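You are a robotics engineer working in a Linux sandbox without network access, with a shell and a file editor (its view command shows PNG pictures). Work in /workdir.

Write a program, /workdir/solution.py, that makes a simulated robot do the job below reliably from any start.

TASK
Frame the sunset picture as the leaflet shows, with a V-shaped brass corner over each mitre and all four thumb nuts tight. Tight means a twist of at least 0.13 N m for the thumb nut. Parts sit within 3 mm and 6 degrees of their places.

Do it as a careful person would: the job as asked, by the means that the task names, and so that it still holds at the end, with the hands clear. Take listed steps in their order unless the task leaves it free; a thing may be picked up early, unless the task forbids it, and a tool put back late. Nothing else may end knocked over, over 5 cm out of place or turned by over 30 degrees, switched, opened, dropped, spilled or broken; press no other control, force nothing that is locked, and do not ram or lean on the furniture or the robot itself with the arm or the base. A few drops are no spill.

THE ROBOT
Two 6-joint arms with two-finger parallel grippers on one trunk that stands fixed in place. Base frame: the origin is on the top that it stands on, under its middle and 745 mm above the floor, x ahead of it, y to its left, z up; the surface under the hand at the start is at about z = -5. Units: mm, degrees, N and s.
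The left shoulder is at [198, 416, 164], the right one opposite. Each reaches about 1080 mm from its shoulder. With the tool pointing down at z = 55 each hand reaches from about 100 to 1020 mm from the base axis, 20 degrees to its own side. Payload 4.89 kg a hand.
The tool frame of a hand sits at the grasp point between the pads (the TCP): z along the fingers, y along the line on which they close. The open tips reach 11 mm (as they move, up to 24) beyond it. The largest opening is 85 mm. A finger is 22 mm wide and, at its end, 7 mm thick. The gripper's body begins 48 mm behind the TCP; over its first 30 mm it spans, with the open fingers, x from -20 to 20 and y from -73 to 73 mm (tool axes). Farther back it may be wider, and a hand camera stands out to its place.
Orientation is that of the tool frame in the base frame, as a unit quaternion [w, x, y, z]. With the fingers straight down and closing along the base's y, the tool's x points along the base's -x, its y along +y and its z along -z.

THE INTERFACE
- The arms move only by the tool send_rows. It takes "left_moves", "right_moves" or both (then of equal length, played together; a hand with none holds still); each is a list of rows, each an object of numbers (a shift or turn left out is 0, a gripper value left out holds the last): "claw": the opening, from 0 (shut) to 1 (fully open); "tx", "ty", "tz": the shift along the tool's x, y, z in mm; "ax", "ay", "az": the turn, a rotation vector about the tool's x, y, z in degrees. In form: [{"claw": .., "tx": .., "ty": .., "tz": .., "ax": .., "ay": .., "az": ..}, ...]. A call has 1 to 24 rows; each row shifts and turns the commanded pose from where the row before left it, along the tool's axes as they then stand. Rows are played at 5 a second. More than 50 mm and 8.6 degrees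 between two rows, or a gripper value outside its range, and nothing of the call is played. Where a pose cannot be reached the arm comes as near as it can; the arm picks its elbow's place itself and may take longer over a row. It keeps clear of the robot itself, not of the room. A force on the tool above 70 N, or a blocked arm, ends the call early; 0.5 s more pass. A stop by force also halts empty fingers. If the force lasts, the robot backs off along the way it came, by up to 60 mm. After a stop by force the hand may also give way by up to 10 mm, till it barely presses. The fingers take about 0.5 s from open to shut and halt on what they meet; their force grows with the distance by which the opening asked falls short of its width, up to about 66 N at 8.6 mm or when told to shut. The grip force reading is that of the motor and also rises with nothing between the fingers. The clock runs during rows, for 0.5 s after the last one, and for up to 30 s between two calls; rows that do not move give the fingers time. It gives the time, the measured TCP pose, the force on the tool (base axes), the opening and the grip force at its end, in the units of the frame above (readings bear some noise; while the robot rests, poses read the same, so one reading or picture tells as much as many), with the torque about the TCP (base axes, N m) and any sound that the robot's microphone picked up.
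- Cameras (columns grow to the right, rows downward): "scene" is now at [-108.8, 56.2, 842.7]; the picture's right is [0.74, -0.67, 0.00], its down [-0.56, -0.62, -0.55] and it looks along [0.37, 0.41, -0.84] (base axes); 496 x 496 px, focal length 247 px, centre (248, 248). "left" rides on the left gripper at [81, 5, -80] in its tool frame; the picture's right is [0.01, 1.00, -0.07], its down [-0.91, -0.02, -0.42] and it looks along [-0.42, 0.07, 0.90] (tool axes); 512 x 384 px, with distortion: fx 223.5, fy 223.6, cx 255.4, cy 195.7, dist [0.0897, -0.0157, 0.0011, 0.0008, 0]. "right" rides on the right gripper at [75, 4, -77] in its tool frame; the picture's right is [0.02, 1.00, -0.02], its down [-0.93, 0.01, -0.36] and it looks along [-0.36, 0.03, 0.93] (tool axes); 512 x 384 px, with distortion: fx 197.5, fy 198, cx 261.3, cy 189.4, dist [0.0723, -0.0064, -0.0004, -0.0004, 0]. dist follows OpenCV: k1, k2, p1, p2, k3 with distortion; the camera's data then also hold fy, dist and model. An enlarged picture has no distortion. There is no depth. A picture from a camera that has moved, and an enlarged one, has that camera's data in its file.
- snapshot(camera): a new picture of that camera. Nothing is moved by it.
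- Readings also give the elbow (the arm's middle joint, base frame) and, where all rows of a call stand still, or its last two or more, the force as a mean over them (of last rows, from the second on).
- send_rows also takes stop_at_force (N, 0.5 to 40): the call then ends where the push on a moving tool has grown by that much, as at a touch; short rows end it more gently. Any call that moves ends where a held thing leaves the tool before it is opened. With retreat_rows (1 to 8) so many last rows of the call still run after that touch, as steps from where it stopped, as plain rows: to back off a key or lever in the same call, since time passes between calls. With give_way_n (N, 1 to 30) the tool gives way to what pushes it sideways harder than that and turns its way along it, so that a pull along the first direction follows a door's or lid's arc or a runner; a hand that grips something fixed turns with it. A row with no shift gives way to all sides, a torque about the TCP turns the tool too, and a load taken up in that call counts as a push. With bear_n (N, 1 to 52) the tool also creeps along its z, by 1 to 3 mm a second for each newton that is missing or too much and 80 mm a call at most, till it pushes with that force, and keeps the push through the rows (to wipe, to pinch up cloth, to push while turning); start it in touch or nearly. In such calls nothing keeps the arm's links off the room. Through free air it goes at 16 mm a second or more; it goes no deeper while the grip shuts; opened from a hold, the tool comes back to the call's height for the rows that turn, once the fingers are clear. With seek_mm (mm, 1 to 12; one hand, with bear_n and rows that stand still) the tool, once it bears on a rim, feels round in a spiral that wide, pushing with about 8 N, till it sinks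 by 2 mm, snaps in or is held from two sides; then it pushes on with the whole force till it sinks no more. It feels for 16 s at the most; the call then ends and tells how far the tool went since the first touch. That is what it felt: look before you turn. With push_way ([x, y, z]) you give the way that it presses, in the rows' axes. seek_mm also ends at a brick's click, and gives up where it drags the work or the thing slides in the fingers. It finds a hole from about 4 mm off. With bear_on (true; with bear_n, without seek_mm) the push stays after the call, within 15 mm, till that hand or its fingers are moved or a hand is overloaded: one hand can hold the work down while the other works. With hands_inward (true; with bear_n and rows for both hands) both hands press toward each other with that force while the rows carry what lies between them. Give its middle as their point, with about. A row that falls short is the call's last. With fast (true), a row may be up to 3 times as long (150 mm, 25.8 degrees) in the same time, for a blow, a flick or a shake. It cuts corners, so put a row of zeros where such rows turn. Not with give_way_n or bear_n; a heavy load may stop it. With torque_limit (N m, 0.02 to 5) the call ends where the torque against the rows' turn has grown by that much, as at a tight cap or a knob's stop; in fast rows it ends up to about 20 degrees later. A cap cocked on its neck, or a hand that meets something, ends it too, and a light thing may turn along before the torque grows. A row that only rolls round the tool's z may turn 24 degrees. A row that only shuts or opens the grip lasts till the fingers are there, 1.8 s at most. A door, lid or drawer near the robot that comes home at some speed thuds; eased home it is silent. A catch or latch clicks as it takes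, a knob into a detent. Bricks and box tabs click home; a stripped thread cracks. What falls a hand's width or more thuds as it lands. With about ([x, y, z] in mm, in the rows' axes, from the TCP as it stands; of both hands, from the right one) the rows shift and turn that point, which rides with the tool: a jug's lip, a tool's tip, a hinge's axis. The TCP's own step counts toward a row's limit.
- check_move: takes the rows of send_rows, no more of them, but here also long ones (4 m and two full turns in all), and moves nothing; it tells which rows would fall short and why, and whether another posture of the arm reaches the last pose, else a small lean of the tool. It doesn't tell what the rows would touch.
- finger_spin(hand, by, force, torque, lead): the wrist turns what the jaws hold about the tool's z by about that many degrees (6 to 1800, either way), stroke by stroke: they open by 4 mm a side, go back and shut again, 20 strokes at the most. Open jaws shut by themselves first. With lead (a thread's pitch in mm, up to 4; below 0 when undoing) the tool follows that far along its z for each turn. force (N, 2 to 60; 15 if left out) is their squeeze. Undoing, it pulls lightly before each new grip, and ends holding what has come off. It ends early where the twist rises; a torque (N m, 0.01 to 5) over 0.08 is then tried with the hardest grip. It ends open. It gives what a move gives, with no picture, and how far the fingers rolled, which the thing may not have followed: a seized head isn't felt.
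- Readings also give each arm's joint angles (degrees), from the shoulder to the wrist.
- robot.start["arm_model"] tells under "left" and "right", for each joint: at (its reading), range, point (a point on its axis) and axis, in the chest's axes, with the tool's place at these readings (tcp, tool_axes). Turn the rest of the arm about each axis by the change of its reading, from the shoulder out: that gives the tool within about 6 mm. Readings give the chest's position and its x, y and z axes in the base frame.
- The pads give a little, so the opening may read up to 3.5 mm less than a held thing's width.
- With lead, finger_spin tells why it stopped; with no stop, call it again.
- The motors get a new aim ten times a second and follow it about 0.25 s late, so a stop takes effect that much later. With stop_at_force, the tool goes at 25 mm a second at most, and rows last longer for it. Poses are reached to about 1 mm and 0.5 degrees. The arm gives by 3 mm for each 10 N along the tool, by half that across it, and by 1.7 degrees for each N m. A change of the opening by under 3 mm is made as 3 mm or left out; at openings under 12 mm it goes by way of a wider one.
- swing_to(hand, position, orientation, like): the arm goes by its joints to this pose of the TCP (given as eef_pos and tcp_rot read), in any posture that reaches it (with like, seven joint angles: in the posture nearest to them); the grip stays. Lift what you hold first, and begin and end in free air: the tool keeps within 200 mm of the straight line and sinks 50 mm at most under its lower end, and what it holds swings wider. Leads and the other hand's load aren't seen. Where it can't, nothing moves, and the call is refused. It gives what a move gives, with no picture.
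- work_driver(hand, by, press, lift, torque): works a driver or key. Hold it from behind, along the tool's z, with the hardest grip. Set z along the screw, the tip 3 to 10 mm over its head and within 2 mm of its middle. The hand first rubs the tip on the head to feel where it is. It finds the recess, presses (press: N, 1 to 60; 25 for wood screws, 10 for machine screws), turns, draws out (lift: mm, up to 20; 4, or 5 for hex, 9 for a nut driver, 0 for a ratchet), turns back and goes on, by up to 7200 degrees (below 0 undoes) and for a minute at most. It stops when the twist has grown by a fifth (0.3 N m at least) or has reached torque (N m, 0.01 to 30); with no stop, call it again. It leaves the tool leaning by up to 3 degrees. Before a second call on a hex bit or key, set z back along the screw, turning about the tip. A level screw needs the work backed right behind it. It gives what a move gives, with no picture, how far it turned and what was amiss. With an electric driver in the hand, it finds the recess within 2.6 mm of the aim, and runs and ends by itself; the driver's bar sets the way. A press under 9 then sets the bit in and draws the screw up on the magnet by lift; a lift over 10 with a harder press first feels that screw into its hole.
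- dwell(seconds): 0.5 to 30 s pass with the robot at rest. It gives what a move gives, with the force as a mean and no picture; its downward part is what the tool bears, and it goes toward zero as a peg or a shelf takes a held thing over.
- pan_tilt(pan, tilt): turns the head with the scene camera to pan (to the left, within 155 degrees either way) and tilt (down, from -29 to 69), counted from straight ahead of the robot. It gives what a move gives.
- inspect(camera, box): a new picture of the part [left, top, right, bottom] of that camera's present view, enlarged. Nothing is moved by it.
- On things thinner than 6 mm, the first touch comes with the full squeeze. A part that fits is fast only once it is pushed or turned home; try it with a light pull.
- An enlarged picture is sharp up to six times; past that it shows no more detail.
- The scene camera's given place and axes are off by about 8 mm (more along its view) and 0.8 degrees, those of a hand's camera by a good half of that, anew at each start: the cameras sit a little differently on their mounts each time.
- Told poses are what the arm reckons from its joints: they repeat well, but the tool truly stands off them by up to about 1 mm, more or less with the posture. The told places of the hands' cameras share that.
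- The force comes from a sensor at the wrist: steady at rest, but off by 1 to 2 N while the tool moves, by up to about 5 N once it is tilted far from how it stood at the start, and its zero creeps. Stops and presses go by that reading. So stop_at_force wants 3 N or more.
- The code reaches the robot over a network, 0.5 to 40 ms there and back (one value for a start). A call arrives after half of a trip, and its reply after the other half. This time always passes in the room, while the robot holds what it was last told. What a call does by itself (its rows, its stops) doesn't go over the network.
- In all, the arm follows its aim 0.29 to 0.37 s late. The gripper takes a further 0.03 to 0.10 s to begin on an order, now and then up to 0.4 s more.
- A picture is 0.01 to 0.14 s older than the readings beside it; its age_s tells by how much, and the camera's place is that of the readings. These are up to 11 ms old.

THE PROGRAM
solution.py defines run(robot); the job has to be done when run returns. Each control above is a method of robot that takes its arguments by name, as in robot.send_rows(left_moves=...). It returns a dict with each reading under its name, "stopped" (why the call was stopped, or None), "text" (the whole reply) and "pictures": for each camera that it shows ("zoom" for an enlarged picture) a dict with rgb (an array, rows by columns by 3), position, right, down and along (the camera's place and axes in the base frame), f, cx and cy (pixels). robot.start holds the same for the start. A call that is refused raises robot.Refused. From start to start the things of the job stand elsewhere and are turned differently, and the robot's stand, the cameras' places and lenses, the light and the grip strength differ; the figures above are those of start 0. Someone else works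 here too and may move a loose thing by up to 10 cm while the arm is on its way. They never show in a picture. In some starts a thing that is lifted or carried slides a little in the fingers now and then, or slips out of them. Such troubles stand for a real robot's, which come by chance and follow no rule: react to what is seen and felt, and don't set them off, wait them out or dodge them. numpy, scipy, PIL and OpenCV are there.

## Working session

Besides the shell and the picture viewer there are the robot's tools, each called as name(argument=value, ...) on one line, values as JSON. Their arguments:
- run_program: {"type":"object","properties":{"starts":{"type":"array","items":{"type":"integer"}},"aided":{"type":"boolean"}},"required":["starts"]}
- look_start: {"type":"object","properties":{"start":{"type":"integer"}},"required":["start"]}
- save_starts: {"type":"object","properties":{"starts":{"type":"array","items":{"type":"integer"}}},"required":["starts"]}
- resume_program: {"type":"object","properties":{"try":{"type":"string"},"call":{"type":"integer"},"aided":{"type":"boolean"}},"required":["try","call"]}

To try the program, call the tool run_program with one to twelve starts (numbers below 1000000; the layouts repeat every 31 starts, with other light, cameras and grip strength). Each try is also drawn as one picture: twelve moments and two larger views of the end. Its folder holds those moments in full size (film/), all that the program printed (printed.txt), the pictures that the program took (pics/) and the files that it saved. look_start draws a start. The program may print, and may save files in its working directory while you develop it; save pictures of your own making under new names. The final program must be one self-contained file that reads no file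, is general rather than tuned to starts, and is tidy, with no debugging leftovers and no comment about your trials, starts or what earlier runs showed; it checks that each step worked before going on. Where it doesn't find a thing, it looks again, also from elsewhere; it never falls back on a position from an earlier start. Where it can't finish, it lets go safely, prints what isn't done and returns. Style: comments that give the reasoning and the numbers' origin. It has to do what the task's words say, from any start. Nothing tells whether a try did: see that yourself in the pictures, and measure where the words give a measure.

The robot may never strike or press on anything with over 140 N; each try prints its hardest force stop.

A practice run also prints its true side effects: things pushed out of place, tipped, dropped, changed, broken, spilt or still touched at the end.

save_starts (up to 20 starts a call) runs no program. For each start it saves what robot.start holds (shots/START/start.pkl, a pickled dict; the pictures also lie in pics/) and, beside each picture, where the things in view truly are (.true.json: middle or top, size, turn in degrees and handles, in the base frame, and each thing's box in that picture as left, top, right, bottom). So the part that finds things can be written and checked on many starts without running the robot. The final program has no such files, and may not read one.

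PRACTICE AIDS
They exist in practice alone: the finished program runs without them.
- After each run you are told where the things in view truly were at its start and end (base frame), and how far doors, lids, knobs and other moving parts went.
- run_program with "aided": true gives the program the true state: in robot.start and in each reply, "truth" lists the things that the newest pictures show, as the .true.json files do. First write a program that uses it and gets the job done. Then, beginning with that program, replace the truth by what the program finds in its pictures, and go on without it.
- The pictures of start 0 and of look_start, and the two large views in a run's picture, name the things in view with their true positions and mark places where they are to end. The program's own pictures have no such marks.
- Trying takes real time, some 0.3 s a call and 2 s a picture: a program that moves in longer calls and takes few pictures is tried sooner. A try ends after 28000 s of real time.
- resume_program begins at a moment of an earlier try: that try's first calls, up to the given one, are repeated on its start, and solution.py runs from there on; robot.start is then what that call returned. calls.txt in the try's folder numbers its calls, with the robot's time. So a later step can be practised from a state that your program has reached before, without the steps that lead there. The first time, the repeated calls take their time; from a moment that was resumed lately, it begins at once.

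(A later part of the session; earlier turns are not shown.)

```bash
cd /workdir && cat src/i_flat.py
```

```text
# ---------------------------------------------------------------------------------------------------------------------
# The parts that lie flat: they are taken from above and lowered straight onto their seats

CLEARLY = 0.77  # of the edges of a part that lies as it should, at least this share fits; of a fallen one, less
HOVER = 55.0  # a carried part's underside over the panel, clear of the studs
UNDER = 5.0  # the tips reach this far under spacer and mount, for a safe hold; these drop the last bit between the pins
ENGAGED = 6.2  # a nut's height over its seat when its thread meets the stud's; on top of the stud it is 9.5


def grip_width(part):
    return {**BAR, 'corner': 2 * LEG_HALF, 'nut': 2 * NUT_RADIUS}.get(part.kind, RAIL_OUT + RAIL_IN) * part.scale


def grips_of(part, lean):
    """The tool's poses on a part, each with a cost. Near a base or the leaflet the tool has to lean; it does so about
    the line on which the fingers close, and by 30 degrees at most toward the camera, which would get too low."""
    s, kind, width = part.scale, part.kind, grip_width(part)
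    if kind in BAR:  # across a side, best the middle of a long one
        low, (a, b) = -UNDER, np.array(SHEET) * s - width / 2
        places = [(turn('z', yaw) @ shift(x, b), abs(x) / 20) for yaw in (0, 180) for x in (0, -30, 30)]
        places += [(turn('z', yaw) @ shift(y=a), 3) for yaw in (90, 270)]
    elif kind in RAIL_HALF:  # by its lip, so that the inner finger stays over the pane
        low = (RAIL_HEIGHT - RAIL_LIP) * s + 1.5
        places = [(shift(x, (RAIL_OUT - RAIL_IN) / 2 * s), abs(x) / 5) for x in (0, -20, 20)]
    elif kind == 'corner':  # across a leg
        low, out = -0.3, LEG_HALF * s + 17 + abs(lean) / 10
        places = [(lying(-out, 0, 0, 180), 0), (lying(0, -out, 0, 270), 0)]
    else:
        low, places = 3.5, [(turn('z', yaw), 0) for yaw in range(0, 180, 45)]
    grips = []
    for (place, cost), yaw, angle in itertools.product(places, (0, 180), {lean, -lean} - {-45}):
        sin, cos = np.sin(np.radians(angle)), np.cos(np.radians(angle))  # the 22 mm wide tips then hold with a corner
        tips = shift(-11 * cos * angle / 45, 0, low + 11 * abs(sin)) @ turn('y', angle)
        hidden = 3 * (kind == 'corner' and yaw == 180)  # the knee then lies behind the fingers, for the camera
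        hidden += max(0, -angle) / 8 * (kind != 'nut')  # and a low camera sees little of part and panel
        grips.append((place @ turn('z', yaw) @ tips @ shift(z=tip_reach(width)) @ DOWN, cost + hidden + lean / 3))
    return grips


def hand_room(cell, part, tool, opening, floor):
    """How near the fingers (22 mm wide, 7 mm thick at the end, then spreading) and the camera get to other parts. The
    floor on which the part lies does not count: the tips stop on that."""
    profile = [(0, 0), (7, 0), (9, 10), (12, 22), (16, 36), (28, 48), (38, 62), (63 - opening / 2, 81)]
    fingers = [(x, side * (opening / 2 + out), tip_reach(opening) - up)
               for x in (-11, -4, 4, 11) for side in (-1, 1) for out, up in profile]
    points = apply(tool, np.r_[fingers, box_corners((60, -34, -124), (108, 39, -76))])
    points[:, 2] = np.maximum(points[:, 2], floor + 4)
    return min(other.distance(points).min() for other in [cell.panel, *cell.parts] if other is not part)


def is_covered(cell, arm, part, tool):
    """Whether the frame stands between the hand's camera and a part."""
    ray = np.linspace(part.centre, (tool @ arm.mount)[:3, 3], 30)
    return any(other.distance(ray).min() < 5 for other in cell.seated(*RAIL_HALF))


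def plan_flat(cell, part):
    """The arm, grip and seat for a part, chosen so that the others of its kind can also get to a seat; or None.

    Room beyond 12 mm earns nothing, so a plain grip by the arm that is at work wins wherever it will do."""
    seats = cell.free_seats(part.kind)
    parts = [part, *(other for other in cell.loose(part.kind) if other is not part)][:len(seats)]
    best = {}
    for lean in (0, 15, 30, 45):
        for arm in cell.arms:
            putting = {}  # a round nut gives the same few tool poses again and again

            def put_ease(seat):
                tool = cell.panel.pose @ seat @ grip
                key = (tool.round(1) + 0).tobytes()
                if key not in putting:
                    putting[key] = cell.ease(arm, [tool, shift(z=45) @ tool], apply(inverse(grip), part.hull()))
                return putting[key]

            for grip, cost in grips_of(part, lean):
                cost += 2 * (arm is not cell.working)
                for i, each in enumerate(parts):
                    tool = each.pose @ grip
                    take = min(cell.ease(arm, [tool, shift(z=70) @ tool]),
                               4 * hand_room(cell, each, tool, grip_width(each) + 10, each.pose[2, 3]))
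                    blind = 3 * is_covered(cell, arm, each, shift(z=16) @ tool)
                    for j, turns in enumerate(seats if take > 0 else []):
                        seat = max(turns, key=put_ease)
                        ease = min(take, put_ease(seat))
                        mark = min(4 * ease - 9, ease, 12) + 0.01 * (take + put_ease(seat)) - cost - blind
                        if ease > 0 and mark > best.get((i, j), [-99])[0]:
                            best[i, j] = mark, arm, grip, seat
        orders = [order for order in itertools.permutations(range(len(seats)), len(parts)) if (0, order[0]) in best]
        marks = {order: [best.get(pair, [-50])[0] for pair in enumerate(order)] for order in orders}
        order = max(orders, key=lambda order: sum(marks[order]), default=None)
        if order and min(marks[order]) > 12 - (lean + 15) / 3:  # more lean could not do better
            break
    if not order:
        return None
    log('plan', part.kind, best[0, order[0]][1].name, 'lean', round(tilt_of(best[0, order[0]][2])), np.array(marks[order]))
    return best[0, order[0]][1:]


def shows_bore(picture, nut):
    """Whether a nut is upside down: the rim of its 6 mm bore is a step from light to dark, while a dome's middle gleams."""
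    middles = ground_grid(nut.pose @ shift(z=NUT_HEIGHT * nut.scale), *[np.arange(-3, 3.1, 0.5)] * 2).reshape(-1, 1, 3)
    inner, outer = (sample(picture, np.log(picture.rgb.sum(2) + 30), middles + circle(0, 0, 0, radius, count=24).points)[0]
                    for radius in (2.4 * nut.scale, 4 * nut.scale))
    log('bore', np.percentile(outer - inner, 35, axis=1).max())
    return np.percentile(outer - inner, 35, axis=1).max() > 0.1


def measure_part(cell, arm, part, pictures, spread, reaches):
    """Refines a lying part's pose from pictures, the last one just taken. Returns the share of its edges that fit."""
    if part.kind in ('corner', 'nut'):
        pictures = [cell.enlarge(arm, pictures[-1], part.bodies(), 10)]
    if part.kind == 'nut' and 'nut' in cell.astray and spread > 2 and shows_bore(pictures[0], part):
        return 0
    if part.kind == 'nut':  # the gleams and shades on its dome are stronger than its edge, so only the material counts
        pictures[0].rgb = np.dstack([100 * brassiness(tones_of(cell, pictures[0]))] * 3)
    tip = spread if part.kind in BAR and len(pictures) > 1 else 1e-3  # these lie on bars, and may have tipped off one
    height = spread / 4 if part.kind == 'corner' else tip  # their rest is 11 to 13 mm high
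    pose, share = fit_pose(pictures, part.outline, part.pose,
                           (spread, spread, height, tip, tip, 1e-3 if part.kind == 'nut' else spread), reaches)
    log('measure', part.kind, six_of(inverse(part.pose) @ pose), share)
    part.pose = pose
    return share


def look_closely(cell, arm, part):
    """Finds a part anew from straight above; someone may have moved it since it was last seen. Returns the share of its
    edges that fit."""
    two = part.kind in BAR or part.kind in cell.astray  # two views tell the height
    for _ in range(3):
        pictures = []
        for aside in (-45, 45) if two else (0,):
            pictures += cell.view(arm, part.centre + aside * part.pose[:3, int(part.kind in RAIL_HALF)], 240)
        others = [other.centre for other in cell.loose(part.kind) if other is not part]
        found = [(mark / np.hypot(80, np.linalg.norm(seen.centre - part.centre)), seen)
                 for mark, seen in detect(cell, pictures, part.kind, part.centre)
                 if not any(np.linalg.norm((seen.centre - other)[:2]) < 12 for other in others)]
        if not found:
            break
        seen = best_first(found)[0][1]
        if np.linalg.norm((seen.centre - part.centre)[:2]) < 20:
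            part.pose = seen.pose
            share = measure_part(cell, arm, seen, pictures, 4, (8, 5, 3, 1.5) if part.kind in BAR else (4, 2.5, 1.5))
            if share > (0.5 if part.kind in BAR or not two else CLEARLY):
                part.pose = seen.pose
            return share
        cell.mistaken += [(part.kind, part.pose[:2, 3])] * (part.kind not in cell.astray)
        part.pose = seen.pose
    raise cell.forget(part, 'is not where it seemed to be')


def take_flat(cell, arm, part, grip):
    """Takes a part, keeping an eye on it till the fingers are just above it."""
    width = grip_width(part)
    above, opening = {'corner': (25, 85), 'nut': (35, 50)}.get(part.kind, (50, width + 30))

    def watch(part, least):
        if not is_covered(cell, arm, part, arm.pose) and measure_part(cell, arm, part, [cell.look(arm)], 2, (3, 1.5, 1)) < least:
            raise Trouble(f'the {part.kind} has moved')

    cell.travel(arm, shift(z=above) @ part.pose @ grip, opening)
    watch(part, 0.5)
    tool, under = part.pose @ grip, UNDER * (part.kind in BAR)
    arm.line(shift(z=16 + under) @ tool, opening=width + 10)
    watch(copy.copy(part), 0.35)  # the fingers now hide too much of it for a measurement
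    if arm.lower(tool, step=4):
        if arm.pose[2, 3] > tool[2, 3] + under + 2.5:
            raise Trouble(f'the fingers met something beside the {part.kind}')
        arm.line(shift(z=0.3) @ arm.aim)
    grip = grip @ shift(*(inverse(tool) @ arm.pose)[:3, 3] * [1, 0, 1])  # the fingers centre the part
    take_up(cell, arm, part, width, part.pose)
    arm.hold = grip
    if part.kind in BAR:  # if it has tipped, the way has to allow for its lowest corner
        measure_hold(arm, part, [from_tool(arm, cell.look(arm))])


def from_tool(arm, picture):
    """The picture with its camera placed in the tool's frame, in which a held part stands still."""
    picture, back = copy.copy(picture), inverse(arm.pose)
    picture.pose, picture.hidden = back @ picture.pose, [apply(back, body) for body in picture.hidden]
    return picture


def centre_on_stud(cell, arm, picture, seat):
    """Rails and corners have play, so the aim is taken at the stud itself: a flat top 3 mm wide, with a 1 mm chamfer."""
    tip = pose = cell.panel.pose @ shift(*seat[:2, 3], STUD[2] * cell.scale)
    close = cell.enlarge(arm, picture, tip[:3, 3], 8)
    rings = (circle(0, 0, 0, 1.5, count=24) + circle(0, 0, -1, 2.5, count=40)).scaled(cell.scale)
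    for steps in (np.arange(-3.5, 3.6, 0.25), np.arange(-0.3, 0.31, 0.1)):
        support, pose = best_supported([close], rings, [pose @ shift(x, y) for x in steps for y in steps])
    log('stud', (pose - tip)[:2, 3], support)
    DEBUG.append(('stud', close.call, tip, pose))
    if support > 0.3:
        cell.set_panel(shift(*(pose - tip)[:2, 3]) @ cell.panel.pose)


def measure_hold(arm, part, pictures):
    """Finds how a part lies in the fingers. The pads fix it across them, but thin card may droop; and if the edges don't
    fit, it has slid down or swung between them."""
    fingers, droop = shift(z=tip_reach(arm.opening) - 3), 1.0 if part.kind in BAR else 0.1
    outline = {'nut': part.outline, 'corner': Outline(*part.outline.columns()[:3])}.get(part.kind, part.outline.solid())
    turns = (1e-3,) * 3 if part.kind == 'nut' else (droop, 0.15, 0.15)
    pose, share = fit_pose(pictures, outline, inverse(arm.hold), (0.5, 0.3, 0.2, *turns), (2.5, 1.5, 1), fingers)
    if share < 0.9 and part.kind != 'nut':
        guesses = [fingers @ turn('y', a) @ turn('x', b * droop) @ inverse(arm.hold @ fingers)
                   for a in range(-10, 11, 5) for b in (-8, 0, 8)]
        fits = [fit_pose(pictures[-1:], outline, guess, (1, 0.3, 2, 4 * droop, 3, 0.2), (5, 3, 2, 1.5, 1), fingers)
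                for guess in guesses]
        pose, share = max([(pose, share)] + [(slid, fit - 0.07) for slid, fit in fits], key=lambda pair: pair[1])
    log('in hand', six_of(inverse(fingers) @ pose @ arm.hold @ fingers), share)
    if share < 0.55:
        raise Trouble(f'the {part.kind} has shifted in the fingers')
    arm.hold = inverse(pose)


def aim_flat(cell, arm, part, seat):
    """Carries a part over its seat, measuring the panel and the part in the fingers on the way."""
    hover, small, held = shift(z=HOVER * cell.scale - seat[2, 3]) @ seat @ arm.hold, part.kind in ('corner', 'nut'), []
    camera = (hover @ arm.mount)[:3, 3]
    sight = (camera - hover[:3, 2] * (camera[2] - STUD[2] * cell.scale) / hover[2, 2])[:2]

    def look_at(place):
        stops = [cell.panel.pose @ shift(*share * (place - sight)) @ hover for share in (1, 0.7, 0.4, 0)]
        cell.travel(arm, next((stop for stop in stops if cell.ease(arm, [stop], arm.load) > 8), stops[-1]))
        part.pose = arm.pose @ inverse(arm.hold)
        picture = cell.look(arm)
        held.append(from_tool(arm, cell.enlarge(arm, picture, part.bodies(), 8) if small else picture))
        picture.hidden += part.bodies()
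        return picture

    # The hand first stops where its camera looks at the middle of the panel, and so sees edges all round.
    for least in (0.72, 0.55):
        pictures = [look_at(np.clip(sight, (-65, -40), (65, 40))), look_at(seat[:2, 3] if small else sight)]
        if measure_panel(cell, pictures, cell.panel.pose, (3, 2, 1.5), least):
            break
        find_panel_again(cell, arm)
    else:
        raise Trouble('the back panel cannot be measured')
    if small:
        centre_on_stud(cell, arm, pictures[1], seat)
    cell.travel(arm, cell.panel.pose @ hover)
    measure_hold(arm, part, held[-2:])


def set_in(cell, arm, part, seat):
    """Lowers a part onto its pins or its stud, and lets go once it is down. Returns how much too high it seemed then."""
    s, place = cell.scale, cell.panel.pose @ seat
    goal = shift(z=ENGAGED * s * (part.kind == 'nut')) @ place @ arm.hold
    if part.kind in RAIL_HALF:
        # A rail goes down 7 mm outside its place and then in between its neighbours, before the pins reach its holes.
        out = 7 * place[:3, 1]
        arm.line(shift(*out + [0, 0, (STUD[2] + 3) * s]) @ goal)
        if not arm.lower(shift(*out + [0, 0, 16.5 * s]) @ goal):
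            arm.play([shift(*share * out + [0, 0, 16.5 * s]) @ goal for share in (0.7, 0.4, 0.2, 0, 0)])
    else:
        arm.settle(shift(z=(STUD[2] + 3) * s - seat[2, 3]) @ place @ arm.hold)
    arm.lower(shift(z=-2) @ goal, step=2.5)
    log('short', arm.pose[2, 3] - goal[2, 3], arm.force)
    force, home = 4 if part.kind in (*BAR, 'nut') else 9, goal[2, 3] + UNDER * (part.kind in BAR)
    if arm.pose[2, 3] > home + 0.8:  # heights are known to about 1 mm
        ease_home(arm, home + 1.8, force)
    # On top of its stud a nut is 3 mm too high; on their pins a corner is 5 mm and the others 13 or more. Less than that
    # comes of a slide in the fingers.
    high = arm.pose[2, 3] - home
    if high > {'nut': 1.8, 'corner': 3.8}.get(part.kind, 6):
        raise Trouble(f'the {part.kind} does not go down')
    arm.held = None
    arm.grip(grip_width(part) + 24)  # a part may cling to a pad: at this width the pins strip it off
    note_seated(cell, part, seat)
    arm.rise(35)
    return high


def is_on_seat(cell, arm, part):
    """Sees from above whether a rail or a corner is on its seat. A glare may hide it, so it gets a second look."""
    for point in (cell.panel.pose[:3, 3], part.centre):
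        pictures = cell.view(arm, point, 230)
        if not measure_panel(cell, pictures, cell.panel.pose, (6, 3, 1.5)):
            pictures = find_panel_again(cell, arm)
        pose, share = fit_pose(pictures, part.outline.solid(), part.pose, (1, 1, 1e-3, 1e-3, 1e-3, 1), (3, 2), tolerance=1.2)
        log('seat', part.kind, six_of(inverse(part.pose) @ pose)[[0, 1, 5]], share)
        if share > 0.45:
            return True
    return False


def choose_flat(cell, kind):
    """A loose part of this kind, measured and lying as it should, and the plan for it."""
    if cell.attempt > 1:
        cell.astray.add(kind)
    if not cell.loose(kind):
        take_stock(cell, survey(cell))
    if not cell.loose(kind):
        raise Trouble(f'no {kind} is in sight')
    part, stray = cell.loose(kind)[0], kind in cell.astray - BAR.keys()
    for looks in range(8):
        plan = plan_flat(cell, part)
        cell.change_to(plan[0] if plan else min(cell.arms, key=lambda arm: abs(np.linalg.norm(part.centre - arm.chain.base) - 450)))
        share = look_closely(cell, cell.working, part)
        if share < 0.5 and not stray:
            raise cell.forget(part, 'is not where it seemed to be')
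        doubted = stray and (share < CLEARLY or cell.attempt % 4 == 3 and not looks)  # or it keeps failing as it lies
        if not doubted or set_right(cell, part):
            plan = plan_flat(cell, part)
            if plan:
                return part, plan
            fetch(cell, part)
    raise cell.forget(part, 'cannot be brought to lie as it should')


def put_flat(cell, kind):
    part, (arm, grip, seat) = choose_flat(cell, kind)
    cell.change_to(arm)
    take_flat(cell, arm, part, grip)
    aim_flat(cell, arm, part, seat)
    high = set_in(cell, arm, part, seat)
    if kind in (*RAIL_HALF, 'corner'):
        top = shift(-PIN_GAP / 2 * part.scale, 0, BRASS * part.scale) if kind == 'corner' else shift(0, 8, RAIL_HEIGHT * part.scale)
        if not is_on_seat(cell, arm, part) or high > 1.8 and feel(cell, part.pose @ top) > 2:
            cell.parts.insert(0, cell.parts.pop())
            part.seat = None
            cell.astray.add(kind)
            raise Trouble(f'the {kind} is not down on its seat')
    cell.astray.discard(kind)
    cell.spot = None


def put_card(cell, kind):
    """Spacer or mount. The side that was held went down by feel; the far one could still hang on a pin."""
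    if not cell.seated(kind):
        put_flat(cell, kind)
    part = cell.seated(kind)[0]
    a, b = (np.array(SHEET) - BAR[kind] / 2) * cell.scale
    hand = apply(inverse(part.pose), cell.working.pose[:3, 3])[:2]
    check_sheet(cell, part, sorted([(0, b), (0, -b), (a, 0), (-a, 0)], key=lambda place: hand @ place)[:2])
```

```bash
cd /workdir && cat src/h_sheets.py
```

```text
# ---------------------------------------------------------------------------------------------------------------------
# Taking up, pressing home and letting go

BULGE = 105.0  # an arm's base overhangs what lies closer to its axis than this, so that has to be drawn out first


def take_up(cell, arm, part, width, pose):
    """Shuts the fingers on a part at this pose and lifts it. The pads give by up to 3.5 mm; empty ones shut to 1 mm."""
    def holds():
        return max(1.2, width - 3.5) < arm.opening < width + 2.5

    arm.grip(0)
    log('grip', part.kind, arm.opening, width)
    if not holds():
        raise Trouble(f'the fingers missed the {part.kind}')
    arm.held, arm.hold, arm.source = part, inverse(pose) @ arm.aim, pose
    cell.parts.remove(part)
    spokes = [(point - each.chain.base)[:2] for point in apply(pose, part.hull()) for each in (cell.left, cell.right)]
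    spoke = min(spokes, key=np.linalg.norm)
    if np.linalg.norm(spoke) < BULGE:
        arm.rise(7)
        arm.line(shift(*BULGE * unit(spoke) - spoke, 3) @ arm.aim, 6)
    arm.rise(40)
    if not holds():
        raise Trouble(f'the {part.kind} slipped from the fingers')


def ease_home(arm, height, force):
    """Wiggles in growing circles until the tool gets under this height."""
    for radius in (0.4, 1.2, 2.2, 3.2):
        arm.wiggle(radius, force)
        log('wiggle', radius, arm.pose[2, 3] - height + 1.8, arm.force)
        if arm.pose[2, 3] < height:
            break


def note_seated(cell, part, seat):
    part.seat, part.pose = seat, cell.panel.pose @ seat
    cell.parts.append(part)


def fingertips(cell, places, yaws=(0, 90, 180, 270)):
    """An arm, and its shut tool's poses with the tips' lowest edge at these places; no poses if they are out of reach.
    The tool takes the nearest of the turns that leaves the arm room, and leans from or toward the base if need be."""
    options = itertools.product((0, 15, -15, 30, -30), cell.arms)
    for lean, arm in sorted(options, key=lambda option: abs(option[0]) + 20 * (option[1] is not cell.working)):
        heading = turn('z', cell.heading(arm, places[0][:3, 3]))
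        tilt, runs = heading @ turn('y', lean) @ inverse(heading), []
        for yaw in yaws:
            tool = tilt @ lying(0, 0, tip_reach(0), yaw_of(places[0]) + yaw) @ DOWN
            runs.append([shift(*place[:3, 3] + [0, 0, np.abs(tool[2, :2]) @ TIPS]) @ tool for place in places])
        for tools in sorted(runs, key=lambda tools: apart(tools[0], arm.aim)[1]):
            if cell.ease(arm, [*tools, shift(z=50) @ tools[0]]) > 3:
                cell.change_to(arm)
                return arm, tools
    return cell.working, []


def feel(cell, place, depth=6.0):
    """How much higher than this place the shut fingers touch something; not a number if it is out of reach."""
    arm, tools = fingertips(cell, [place])
    if not tools:
        return np.nan
    cell.travel(arm, shift(z=38) @ tools[0], opening=0)
    arm.lower(shift(z=-depth) @ tools[0], force=3)
    height = arm.pose[2, 3] - tools[0][2, 3]
    log('touch', height, round(tilt_of(tools[0])))
    arm.rise(40)
    return height


def nudge(cell, part, side):
    """Pushes a sheet that rides on the pins of one side (0: its +y side) in, up to where its edge belongs."""
    edge = part.pose @ turn('z', 90 * side) @ shift(0, SHEET[1 - side % 2] * part.scale + TIPS[0], 1.5)
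    for run_up in (70, 45, 20):
        arm, tools = fingertips(cell, [edge @ shift(y=run_up), edge], (90, 270))
        if tools:
            cell.travel(arm, shift(z=50) @ tools[0], opening=0)
            if arm.lower(tools[0], force=3):
                arm.line(shift(z=2) @ arm.aim)
            arm.lower(shift(z=arm.aim[2, 3] - tools[1][2, 3]) @ tools[1], force=5)
            arm.line(shift(*3 * edge[:3, 1]) @ arm.aim)
            arm.rise(50)
            find_panel_again(cell, arm)
            return


def check_sheet(cell, part, places):
    """Feels that a sheet lies flat between the pins. If it doesn't, it is pushed in from one side after the other."""
    for side in (0, 1, 3, 2, 0, 1, 3, 2):
        heights = np.array([feel(cell, part.pose @ shift(*place, THICKNESS[part.kind] * part.scale)) for place in places])
        if all(heights < -2):
            raise cell.forget(part, 'is not on the panel')
        part.done = not any(np.abs(heights) > 2)
        if part.done:
            return
        nudge(cell, part, side)
    if part.kind in BAR:  # unlike picture and pane, these can be taken up again
        part.seat = None
        cell.astray.add(part.kind)
    raise Trouble(f'the {part.kind} does not lie flat')


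def let_go(cell, arm):
    """Puts what the hand still holds back where it was taken, or else straight down, and lifts the hand clear.
    What has slipped out is noted as lying under the hand, to be looked for from there."""
    arm.play([arm.aim] * 2)
    part = arm.held
    if part and arm.reading('grip_force') > 5 and arm.opening > 1.2:
        try:
            cell.travel(arm, shift(z=42) @ arm.source @ arm.hold)
        except NoWay:
            print('There is no way back, so the part is set down here.')
        arm.lower(cell.raised(arm, shift(z=-500) @ arm.aim, -3))
    elif part:
        cell.astray.add(part.kind)
    if part:
        centre = apply(arm.pose, arm.load.mean(0))
        arm.held, part.pose = None, arm.source
        if part.kind not in THICKNESS:
            part.pose = lying(*part.pose[:3, 3], yaw_of(arm.pose @ inverse(arm.hold)))
        if part.kind not in ('picture', 'pane'):
            part.pose = shift(*(centre - part.centre)[:2]) @ part.pose
        elif cell.panel.distance(centre, axes=2) < 0:  # it has fallen on the pins, and may yet be pushed into place
            part.seat = seats_of(part.kind, part.scale)[0][0]
            part.pose = cell.panel.pose @ part.seat
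        cell.parts.insert(0, part)
    if arm.lowered:
        arm.grip(min(85, arm.opening + 10))
        arm.rise(50)


# ---------------------------------------------------------------------------------------------------------------------
# Picture and pane. They stand upright and can only be held by their top edge, but the gripper is too thick to lay them
# flat. So the foot is set down against the far pins, and the sheet is let down leaning on the lower finger.

SLANT = 55.0  # degrees from the level; the wrist then stays well over the table
BITE = 18.0  # of the fingers over the top edge
OVERHANG = 58.0  # of the sheet's end toward the camera, which stands 75 to 81 out and so sees the foot's corner


def edge_grip(part, end, overhang=OVERHANG):
    """The tool's pose on a sheet's top (+y) edge, near its +x or -x end."""
    a, b = np.array(SHEET) * part.scale
    thickness = THICKNESS[part.kind] * part.scale
    return (shift(end * (a - overhang), b - BITE + tip_reach(thickness), thickness / 2)
            @ turn('x', 90) @ turn('z', 90 - 90 * end))


def turned_over(part):
    return part.pose @ shift(z=THICKNESS[part.kind] * part.scale) @ turn('y', 180)


def tipped(part, place, angle, gap):
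    """A sheet's pose when it is tipped up about its -y edge, that edge being `gap` short of its place."""
    b = SHEET[1] * part.scale
    return place @ shift(y=gap - b) @ turn('x', angle) @ shift(y=b)


def look_at_picture(cell, arm):
    """Finds the picture anew from either side, and which side is printed: the back is of one plain tone."""
    if not cell.loose('picture'):
        take_stock(cell, survey(cell))
    part = cell.loose('picture')[0]
    top, yaw, pictures = apply(part.pose, [0, SHEET[1], 0]), yaw_of(part.pose), []
    for side in (-1, 1):
        yaws = sorted(yaw + np.array([0, 180]), key=lambda each: -np.cos(np.radians(each - yaw_of(arm.aim @ DOWN))))
        pictures += cell.view(arm, top + side * 85 * part.pose[:3, 2], 210,
                              directions_of([*yaws, yaw + 90 * side, yaw - 90 * side], (10, -10, 30, -30)))
    found = picture_candidates(cell, pictures, top)
    if not found or found[0][0] < 0.3 * trust(cell, 'picture', found[0][1]):
        raise cell.forget(part, 'is not where it seemed to be')
    log('picture', P(found[0][1]), found[0][0])
    note_picture(cell, found[0][1])
    part, printed, wood = cell.loose('picture')[0], 0, 0
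    inside = ground_grid(part.pose, np.arange(-70, 71, 5.0), np.arange(-45, 46, 5.0))
    rack_top = part.pose @ shift(y=(RACK[2] - SLOT_FLOOR - SHEET[1]) * cell.scale) @ turn('x', 90)
    for picture in pictures:
        tones, aside = tones_of(cell, picture), apply(inverse(part.pose), picture.place)[2]
        values, seen = sample(picture, tones, inside)
        if seen.any():  # the warmth scatters by 0.25 or more over the sunset, by under 0.05 over the back
            printed += aside * seen.mean() * (values[seen, 1].std() - 0.13)
        beside = ground_grid(rack_top, np.arange(-35, 36, 5.0), np.sign(aside) * np.arange(29, 56, 2.0))
        values, seen = sample(picture, likeness(tones, TONES['pine'][0]), beside)
        wood += np.sign(aside) * np.mean(seen * (values - 0.4))  # the rack goes on only toward its second slot
    log('printed', printed, 'wood', wood)
    if abs(wood) > 0.3:
        cell.parts.remove(cell.loose('pane')[int(wood < 0)])
    if printed < 0:
        part.pose = turned_over(part)
    return part


def look_at_pane(cell):
    """The pane is found by the rack, which shows through it: it stands in the slot in which the picture did not."""
    s = cell.scale
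    pictures = cell.view(cell.left, np.r_[cell.slot[:2], cell.table], 360)
    found = [(mark, pose) for mark, pose in candidates(cell, pictures, 'rack', cell.slot)
             if np.linalg.norm(pose[:2, 3] - cell.slot[:2]) < 90]
    if not found or found[0][0] < 0.08:
        raise Trouble('the rack is not in sight')
    log('rack', P(found[0][1]), found[0][0])
    slots = [found[0][1] @ shift(0, (side * SLOT_GAP + THICKNESS['pane']) / 2 * s, (SLOT_FLOOR + SHEET[1]) * s) @ turn('x', 90)
             for side in (-1, 1)]
    part = Part('pane', max(slots, key=lambda pose: np.linalg.norm(pose[:3, 3] - cell.slot)), s)
    cell.parts = [other for other in cell.parts if other.kind != 'pane'] + [part]
    cell.choose_parking()
    return part


def tipping_way(part, place, bar):
    """A carried sheet's poses from upright to its slant. Upright, its foot is over the near or the far bar of the mount,
    or over the bare panel there, so that it shows against a plain ground."""
    first = (SHEET[1] + bar * (SHEET[1] - BAR['mount'] / 2) + THICKNESS[part.kind] / 2) * part.scale
    return [shift(z=45) @ tipped(part, place, angle, gap) for angle, gap in np.linspace((90, first), (SLANT, 28), 7)]


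def plan_sheet(cell, arm, part):
    """The side of the sheet that goes up, the end at which to hold it, the tool's lean toward that end (which keeps the
    shoulder off a rack close by, or brings a far one within reach), the way round in which to lay it, and over which bar."""
    plans = []
    sides = [part.pose] + [turned_over(part)] * (part.kind == 'pane')
    for pose, end, lean, seat, bar in itertools.product(sides, (1, -1), (0, 15, 25), seats_of(part.kind, part.scale)[0], (-1, 1)):
        grip, place = edge_grip(part, end) @ turn('y', -lean), cell.panel.pose @ seat
        laying = [each @ grip for each in (*tipping_way(part, place, bar)[::2], tipped(part, place, SLANT, 3))]
        laying.append(shift(*(apply(place, [0, SHEET[1] * part.scale, 0]) - apply(laying[-1], [0, 0, 24]))) @ laying[-1])
        laying = [shift(*-35 * end * place[:3, 0]) @ laying[0], *laying, laying[-1] @ shift(z=-50)]
        eases = cell.ease(arm, [shift(z=BITE + 25) @ pose @ grip]), cell.ease(arm, laying)
        if min(eases) > 0:
            plans.append((min(*eases, 15) + 0.01 * sum(eases) - lean / 3 - bar, pose, end, turn('y', -lean), seat, bar))
    log('plans', [(round(plan[0]), plan[2], round(tilt_of(plan[3])), plan[5]) for plan in best_first(plans)[:3]])
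    if not plans:
        raise Trouble(f'the {part.kind} cannot be brought to the panel')
    return best_first(plans)[cell.attempt % len(plans)][1:]


def foot_depth(part):
    """From the TCP to the foot of a held sheet."""
    return tip_reach(THICKNESS[part.kind]) - BITE + 2 * SHEET[1] * part.scale


def foot_corner(picture, tool, part):
    """How far from the tool's axis the held sheet's foot ends, or None if that doesn't show.

    The camera sees the sheet edge-on, as a wedge whose tip is this corner; the background there has to be plain."""
    xs, ys = OVERHANG + np.arange(-26, 22, 0.25), np.arange(-3, 3.1, 0.25)
    strips = cv2.blur(picture.colours(picture.project(ground_grid(tool @ shift(z=foot_depth(part)), xs, ys))[0]), (1, 9))[4:-4]
    DEBUG.append(strips)
    slope = 4 * np.linalg.norm(gaussian_filter1d(strips, 2, axis=1, order=1), axis=2).max(0)  # grey levels a mm
    peaks = np.flatnonzero((slope == maximum_filter(slope, 9)) & (slope > max(8, 0.4 * slope.max())))
    log('peaks', xs[peaks], slope[peaks], np.median(slope), slope.max())
    return xs[peaks[-1]] if len(peaks) else None


def let_down(arm, part, place):
    """Opens the fingers and lowers the leaning sheet on the lower one, which then draws out from under it."""
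    length, thickness = 2 * SHEET[1] * part.scale, THICKNESS[part.kind] * part.scale
    opening = 38.0  # the upper finger then clears the sheet when it lies flat
    way, normal = (apply(turn('x', angle), [0, 1, 0]) for angle in (SLANT, SLANT + 90))
    start = arm.aim

    def tool_at(angle, gap, bite):
        edge = apply(tipped(part, np.eye(4), angle, gap), [0, length / 2, 0])
        pose = inverse(place) @ start
        pose[1:3, 3] = (edge + (tip_reach(opening) - bite) * way + opening / 2 * normal)[1:]
        return place @ pose

    arm.held = None
    arm.play([start] * 3, opening)
    first = SLANT - np.degrees((opening - thickness) / 2 / length)
    # On the way down the finger pushes the foot up to the far pins; the near edge passes the pins' tips at 10 degrees.
    steps = [*np.linspace((first, thickness, BITE - 2), (22, thickness, 12), 7)[1:], (22, 0, 12), (22, -3, 12), (21, -3, 12),
             (18, -2, 11), (15, -1, 10), (13, 0, 9), (11, 0, 8), (9, 0, 7), (7, 0, 6)]
    arm.play([tool_at(*step) for step in steps])
    arm.lower(tool_at(2, 0, 5), force=3)
    arm.play([shift(*(out * place[:3, 1] + [0, 0, 1])) @ arm.aim for out in range(0, 11, 2)])
    arm.line(arm.aim @ shift(z=-50))


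def stand_on_panel(cell, arm, part, end, lean, seat, bar):
    """Measures the panel and the held sheet, and sets that on its foot at a slant. False if the panel has been moved."""
    s = part.scale
    cell.travel(arm, tipping_way(part, cell.panel.pose @ seat, bar)[0] @ shift(x=-35 * end) @ arm.hold)
    picture = cell.look(arm)
    if not measure_panel(cell, [picture], cell.panel.pose, (4, 2.5, 1.5)):
        return False
    corner = apply(arm.pose @ inverse(arm.hold), [end * SHEET[0] * s, -SHEET[1] * s, 0])
    overhang = foot_corner(cell.enlarge(arm, picture, corner, 25), arm.pose @ inverse(lean), part) or OVERHANG
    # The sheet was taken to within 1 mm. If its foot is farther out, its weight has swung it in the fingers.
    swing = max(0, overhang - OVERHANG - 1)
    arm.hold = edge_grip(part, end, overhang - swing) @ turn('y', -np.degrees(swing / foot_depth(part))) @ lean
    place = cell.panel.pose @ seat
    standing = tipped(part, place, SLANT, THICKNESS[part.kind] * s * np.sin(np.radians(SLANT)) + 1)
    arm.play([pose @ arm.hold for pose in tipping_way(part, place, bar)[1:]])
    arm.settle(standing @ shift(y=45) @ arm.hold)
    touched = arm.lower(standing @ shift(y=-6) @ arm.hold, force=3)
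    short = (inverse(standing) @ arm.pose @ inverse(arm.hold))[1, 3]
    log('foot short', short)
    if not touched or short > BITE:  # it cannot have slid farther than that
        arm.line(standing @ shift(y=45) @ arm.hold)
    return touched and short <= BITE


def lay_sheet(cell, kind):
    arm = cell.left  # the rack stands at the kit's left end
    if not cell.seated(kind):
        cell.change_to(arm)
        part = look_at_picture(cell, arm) if kind == 'picture' else look_at_pane(cell)
        part.pose, end, lean, seat, bar = plan_sheet(cell, arm, part)
        tool = part.pose @ edge_grip(part, end) @ lean
        cell.travel(arm, shift(z=BITE + 25) @ tool, opening=30)
        if arm.lower(tool, force=5, step=5):
            raise Trouble(f'the fingers met something over the {kind}')
        take_up(cell, arm, part, THICKNESS[kind] * part.scale, part.pose)
        for _ in range(3):
            if stand_on_panel(cell, arm, part, end, lean, seat, bar):
                break
            find_panel_again(cell, arm)
        else:
            raise Trouble(f'the foot of the {kind} does not get to its place')
        let_down(arm, part, cell.panel.pose @ seat)
        note_seated(cell, part, seat)
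    cell.choose_parking()
    check_sheet(cell, cell.seated(kind)[0], [(0, 30), (0, -30)])
```

```bash
cd /workdir && cat dev/inject.py dev/bi.sh dev/b.sh dev/lg.sh; for s in 137; do grep -n -E "STEP 1[6-9]|DROPPED|fetch|straddle|lies|turn|bore|shove|Trouble|spot|short" runs/040_start$s/log.txt | awk '/STEP 16/{f=1} f' | cut -c1-200; done
```

```text
# practice only: lets parts fall on purpose, to try the recovery
FUSE = [None]; RNG = [None]
_send, _take_up, _carry_out = Arm.send, take_up, carry_out
ARMED = [False]
def send(self, rows, **options):
    if self.held and FUSE[0] is not None and not options:
        k = int(max(0, FUSE[0]) / 0.2)
        if k < len(rows):
            FUSE[0] = None; was = self.opening
            rows = [dict(r) for r in rows[:k + 3]] + [{}] * max(0, k + 3 - len(rows)); rows[k]['claw'] = max(was + 5, 12.5) / 85
            _send(self, [r or {'tx': 0} for r in rows]); self.reset_aim(); log('DROPPED', self.held.kind, P(self.pose))
            raise Trouble('dropped')
        FUSE[0] -= 0.2 * len(rows) + 0.5
    elif options: FUSE[0] = None
    return _send(self, rows, **options)
Arm.send = send
def take_up(cell, arm, part, width, pose):
    if ARMED[0]: FUSE[0] = RNG[0].uniform(0.6, 5.0); ARMED[0] = False
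    _take_up(cell, arm, part, width, pose)
def carry_out(cell, name, *a):
    if RNG[0] is None: RNG[0] = np.random.default_rng(int(abs(sum(START[0]['pictures']['scene']['position'])) * 10) + SEED)
    ARMED[0] = RNG[0].random() < max([p for k, p in CHANCE.items() if k in name and 'find' not in name] or [0]); FUSE[0] = None
    ok = _carry_out(cell, name, *a)
    if not ok: print(f'FAILED {name}')
    return ok or any(k in name for k in GO_ON)
def tighten(cell, nut): nut.done = True
def print(text):
    log(text)
    if 'FAILED' in text or 'NOT' in text: builtins.print(f'[{CALLS[0]}]', text[:150], flush=True)
#!/bin/bash
# dev/bi.sh "CHANCE dict" [last step] [seed]
cd /workdir; { cat src/z_main.py dev/devlib.py dev/tail.py dev/inject.py; echo "CHANCE = $1; LAST = ${2:-99}; SEED = ${3:-0}; GO_ON = (); ATTEMPTS = 7; RESUME = None"; } > dev/_m.py; ./build.sh dev/_m.py
#!/bin/bash
# dev/b.sh [last step] [attempts] [resume dir] [resume step]
cd /workdir; { cat src/z_main.py dev/devlib.py dev/tail.py; echo "LAST = ${1:-99}"; echo "ATTEMPTS = ${2:-4}"; if [ -n "$3" ]; then echo "RESUME = ('$3', $4)"; grep "STEP $4\b" runs/$3/log.txt >&2; else echo "RESUME = None"; fi; } > dev/_m.py; ./build.sh dev/_m.py
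#!/bin/bash
# dev/lg.sh run lo hi: log lines
awk -F'[[ ]' -v a=$2 -v b=$3 '$2>=a && $2<=b' /workdir/runs/$1/log.txt | grep -v "${4:-seen\|TEXT}" | cut -c1-120
289:[656 1135s] STEP 16 a thumb nut
307:[684 1185s] DROPPED nut [309.9 353.6  87.8 -72.    0. ]
308:[684 1185s] Trouble with a thumb nut: dropped.
315:[695 1198s] bore -0.1
324:[718 1226s] short -0.28 [-0.1  0.5  0.3]
326:[720 1228s] STEP 17 a thumb nut
339:[739 1254s] DROPPED nut [ 469.2  486.9   87.7 -173.5    0.3]
340:[739 1254s] Trouble with a thumb nut: dropped.
348:[750 1266s] bore -0.04
357:[773 1294s] short -0.4 [-0.2  1.1 -1.2]
359:[775 1297s] STEP 18 a thumb nut
366:[782 1306s] fetch nut -6.65
367:[782 1306s] shove [ 15.   -25.98   0.  ]
378:[806 1338s] DROPPED nut [ 342.8  486.7   87.4 -116.7    0.1]
379:[806 1338s] Trouble with a thumb nut: dropped.
392:[823 1355s] bore 0.03
394:[823 1355s] fetch nut 2.96
395:[829 1363s] spot [452.2 243.5  -7.5  28.9   0. ] 0.99
396:[833 1374s] straddle nut 20.17 32.85
404:[848 1398s] bore 0.04
406:[856 1412s] lies [(90, -150, 4735), (90, -150, 4729), (90, -152, 4726)]
407:[856 1412s] turn 90 right -3.24
408:[856 1412s] fetch nut 4.0
409:[862 1419s] spot [406.3 194.3  -7.5 -31.1   0. ] 0.99
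410:[867 1433s] straddle nut 13.38 0.01
418:[882 1455s] bore 0.05
420:[890 1467s] lies [(90, 150, 6573), (90, 150, 6564), (90, 149, 6564)]
421:[890 1467s] turn 90 left 12
429:[909 1504s] bore -0.09
438:[932 1528s] short -0.0 [-1.4  1.4  0.4]
440:[934 1531s] STEP 19 a thumb nut
453:[957 1572s] DROPPED nut [ 376.4  328.4   88.4 -135.     0.1]
454:[957 1572s] Trouble with a thumb nut: dropped.
466:[978 1608s] bore 0.0
468:[978 1608s] fetch nut 4.0
469:[984 1616s] spot [478.7 323.   -7.5 -16.1   0. ] 0.99
470:[988 1624s] straddle nut 18.75 0.25
478:[1008 1664s] bore 0.01
480:[1016 1672s] lies [(0, -62, 5618), (90, 139, 5151), (90, -40, 5099)]
481:[1016 1672s] bore 0.03
482:[1016 1672s] bore 0.01
490:[1039 1695s] short 2.85 [1.4 0.5 1.7]
```

```bash
cd /workdir && dev/lg.sh 040_start137 934 1060; python3 dev/pp.py 040_start137 t nut 934 1060 | tail -40; cat dev/pp.py | head -50; cat dev/ev.py
```

```text
[934 1531s] Done: a thumb nut.
[934 1531s] STEP 19 a thumb nut
[937 1534s] panel [-0.79  1.    0.08] 0.97
[937 1534s] plan nut right lean 0 [10.6]
[945 1556s] measure nut [ 0.86  0.01 -0.    0.    0.   -0.  ] 1.0
[945 1556s] plan nut right lean 0 [12.6]
[949 1562s] measure nut [ 0.96 -0.15 -0.    0.   -0.   -0.  ] 0.9
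[953 1565s] measure nut [-0.02 -0.11 -0.    0.   -0.    0.  ] 0.88
[955 1568s] grip nut 18.5 18.55
[957 1572s] DROPPED nut [ 376.4  328.4   88.4 -135.     0.1]
[957 1572s] Trouble with a thumb nut: dropped.
[961 1577s] panel [-0.4   0.23 -0.16] 0.94
[978 1608s] bore 0.0
[978 1608s] measure nut [ 0.37  1.66 -0.   -0.    0.    0.  ] 0.42
[978 1608s] fetch nut 4.0
[984 1616s] spot [478.7 323.   -7.5 -16.1   0. ] 0.99
[988 1624s] straddle nut 18.75 0.25
[989 1625s] grip nut 18.5 18.5
[996 1638s] plan nut right lean 0 [10.6]
[1008 1664s] bore 0.01
[1008 1664s] measure nut [ 1.3   1.12 -0.   -0.    0.   -0.  ] 0.54
[1016 1672s] lies [(0, -62, 5618), (90, 139, 5151), (90, -40, 5099)]
[1016 1672s] bore 0.03
[1016 1672s] bore 0.01
[1016 1672s] plan nut right lean 0 [12.6]
[1020 1676s] measure nut [ 1.43 -1.1  -0.    0.   -0.    0.  ] 0.58
[1024 1678s] measure nut [ 0.59 -0.21 -0.   -0.   -0.    0.  ] 0.58
[1026 1680s] grip nut 18.5 18.55
[1035 1690s] panel [ 0.04 -0.14 -0.16] 0.99
[1036 1690s] stud [ 0.06 -0.43] 0.6
[1037 1692s] in hand [-0.47  0.35  0.05 -0.    0.    0.  ] 0.58
[1039 1695s] short 2.85 [1.4 0.5 1.7]
[1040 1698s] wiggle 0.4 2.85 [1.3 0.5 3.5]
[1041 1702s] wiggle 1.2 2.85 [ 0.4 -1.1  5.8]
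[1042 1706s] wiggle 2.2 0.85 [ 1.7 -4.3  4.2]
[1044 1709s] Done: a thumb nut.
[1044 1709s] STEP 20
[1047 1714s] final panel [328.8 346.6   5.3  63.    0. ] 0.99
[1051 1729s] Done: taking the hands clear.
937 [((352, 221, 43), -106, 0), ((444, 403, 43), 8, 0), ((485, 333, -1), 174, 0)]
961 [((352, 221, 43), -106, 0), ((440, 262, 1), 175, 81), ((444, 403, 43), 8, 0)]
1004 [((352, 221, 43), -106, 0), ((444, 403, 43), 8, 0), ((479, 323, 1), 154, 81)]
1030 [((232, 321, 68), -81, 82), ((352, 221, 43), -106, 0), ((444, 403, 43), 8, 0)]
1034 [((205, 318, 68), -81, 82), ((352, 221, 43), -106, 0), ((444, 403, 43), 8, 0)]
1047 [((223, 223, -1), 151, 0), ((352, 221, 43), -106, 0), ((444, 403, 43), 8, 0)]
#!/usr/bin/env python3
# dev/pp.py run call call ... [-c cols] [-s scale]: montage of the program's pictures (nearest at or after call) -> dev/m.png ; 'l' lists
import sys, pickle, cv2, numpy as np
a = sys.argv[1:]; cols, sc = 3, 1.0
if '-c' in a: i = a.index('-c'); cols = int(a[i+1]); del a[i:i+2]
if '-s' in a: i = a.index('-s'); sc = float(a[i+1]); del a[i:i+2]
import glob
run = glob.glob(f'/workdir/runs/{a[0]}')[0]
pics = pickle.load(open(run + '/pics.pkl', 'rb'))
if a[1] == 'l': print([p['call'] for p in pics]); sys.exit()
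if a[1] == 't':
    last = {}
    for p in pics:
        now = sorted((tuple(np.round(t['centre']).astype(int).tolist()), round(t['yaw']), round(t['tilt'])) for t in p['truth'] or [] if a[2] in t['name'])
        if (len(a) < 4 or int(a[3]) <= p['call'] <= int(a[4])) and now and now != last: print(p['call'], now)
        last = now
    sys.exit()
sel = []
for c in a[1:]:
    if '-' in c[1:]: lo, hi = map(int, c.split('-')); sel += [p for p in pics if lo <= p['call'] <= hi]
    elif int(c) < 0: sel.append(pics[int(c)])
    else: sel.append(min(pics, key=lambda p: abs(p['call'] - int(c))))
ims = []
for p in sel:
    im = cv2.imdecode(p['rgb'], 1)[..., ::-1].copy(); im = cv2.resize(im, (int(512*sc), int(384*sc)), interpolation=cv2.INTER_AREA if sc < 1 else cv2.INTER_CUBIC)
    cv2.putText(im, str(p['call']), (3, 14), 0, .5, (0, 255, 255), 1); ims.append(im)
cols = min(cols, len(ims))
while len(ims) % cols: ims.append(ims[0]*0)
cv2.imwrite('/workdir/dev/m.png', np.vstack([np.hstack(ims[i:i+cols]) for i in range(0, len(ims), cols)]))
# python3 dev/ev.py 031 : final errors of each part against its seat, from the newest truth that shows it
__name__ = 'x'
exec(open('/workdir/dev/off.py').read())
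for run in sorted(glob.glob(f'/workdir/runs/{sys.argv[1]}*')):
    if not os.path.exists(run + '/trace.pkl'): print(run, 'no trace'); continue
    T = pickle.load(open(run + '/trace.pkl', 'rb')); L = open(run + '/log.txt').read().split('\n')
    shots = [t for t in T if t.get('truth') and t['name'] == 'snapshot']
    if not shots: print(run, 'unaided'); continue
    things = shots[-1]['truth']; panel = [t for t in things if 'panel' in t['name']]
    if not panel: print(run, 'no panel'); continue
    s = panel[0]['size'][0] / 238; base = truth_pose(panel[0], s); out = []; good = 0
    for t in things:
        k = NAMES.get(t['name'])
        if k in ORDER:
            rel = inverse(base) @ truth_pose(t, s)
            d, a = min((apart(seat, rel) for turns in seats_of(k, s) for seat in turns), key=lambda x: x[0] + x[1] / 2)
            if (d < 2.5 and (a < 4 or k == 'nut') or k == 'pane' and t['tilt'] > 177 and d < 4.5) and min(t['tilt'], 180 - t['tilt'] if k == 'pane' else 99) < 3: good += 1
            else: out.append(f"{k} {d:.0f}/{a:.0f}/{t['tilt']}")
    print(os.path.basename(run), 'layout', int(run.split('start')[1]) % 31, 'good', good, 'off', out[:4], 'troubles', sum('Trouble' in l for l in L), 'sim', T[-1].get('time'))
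```

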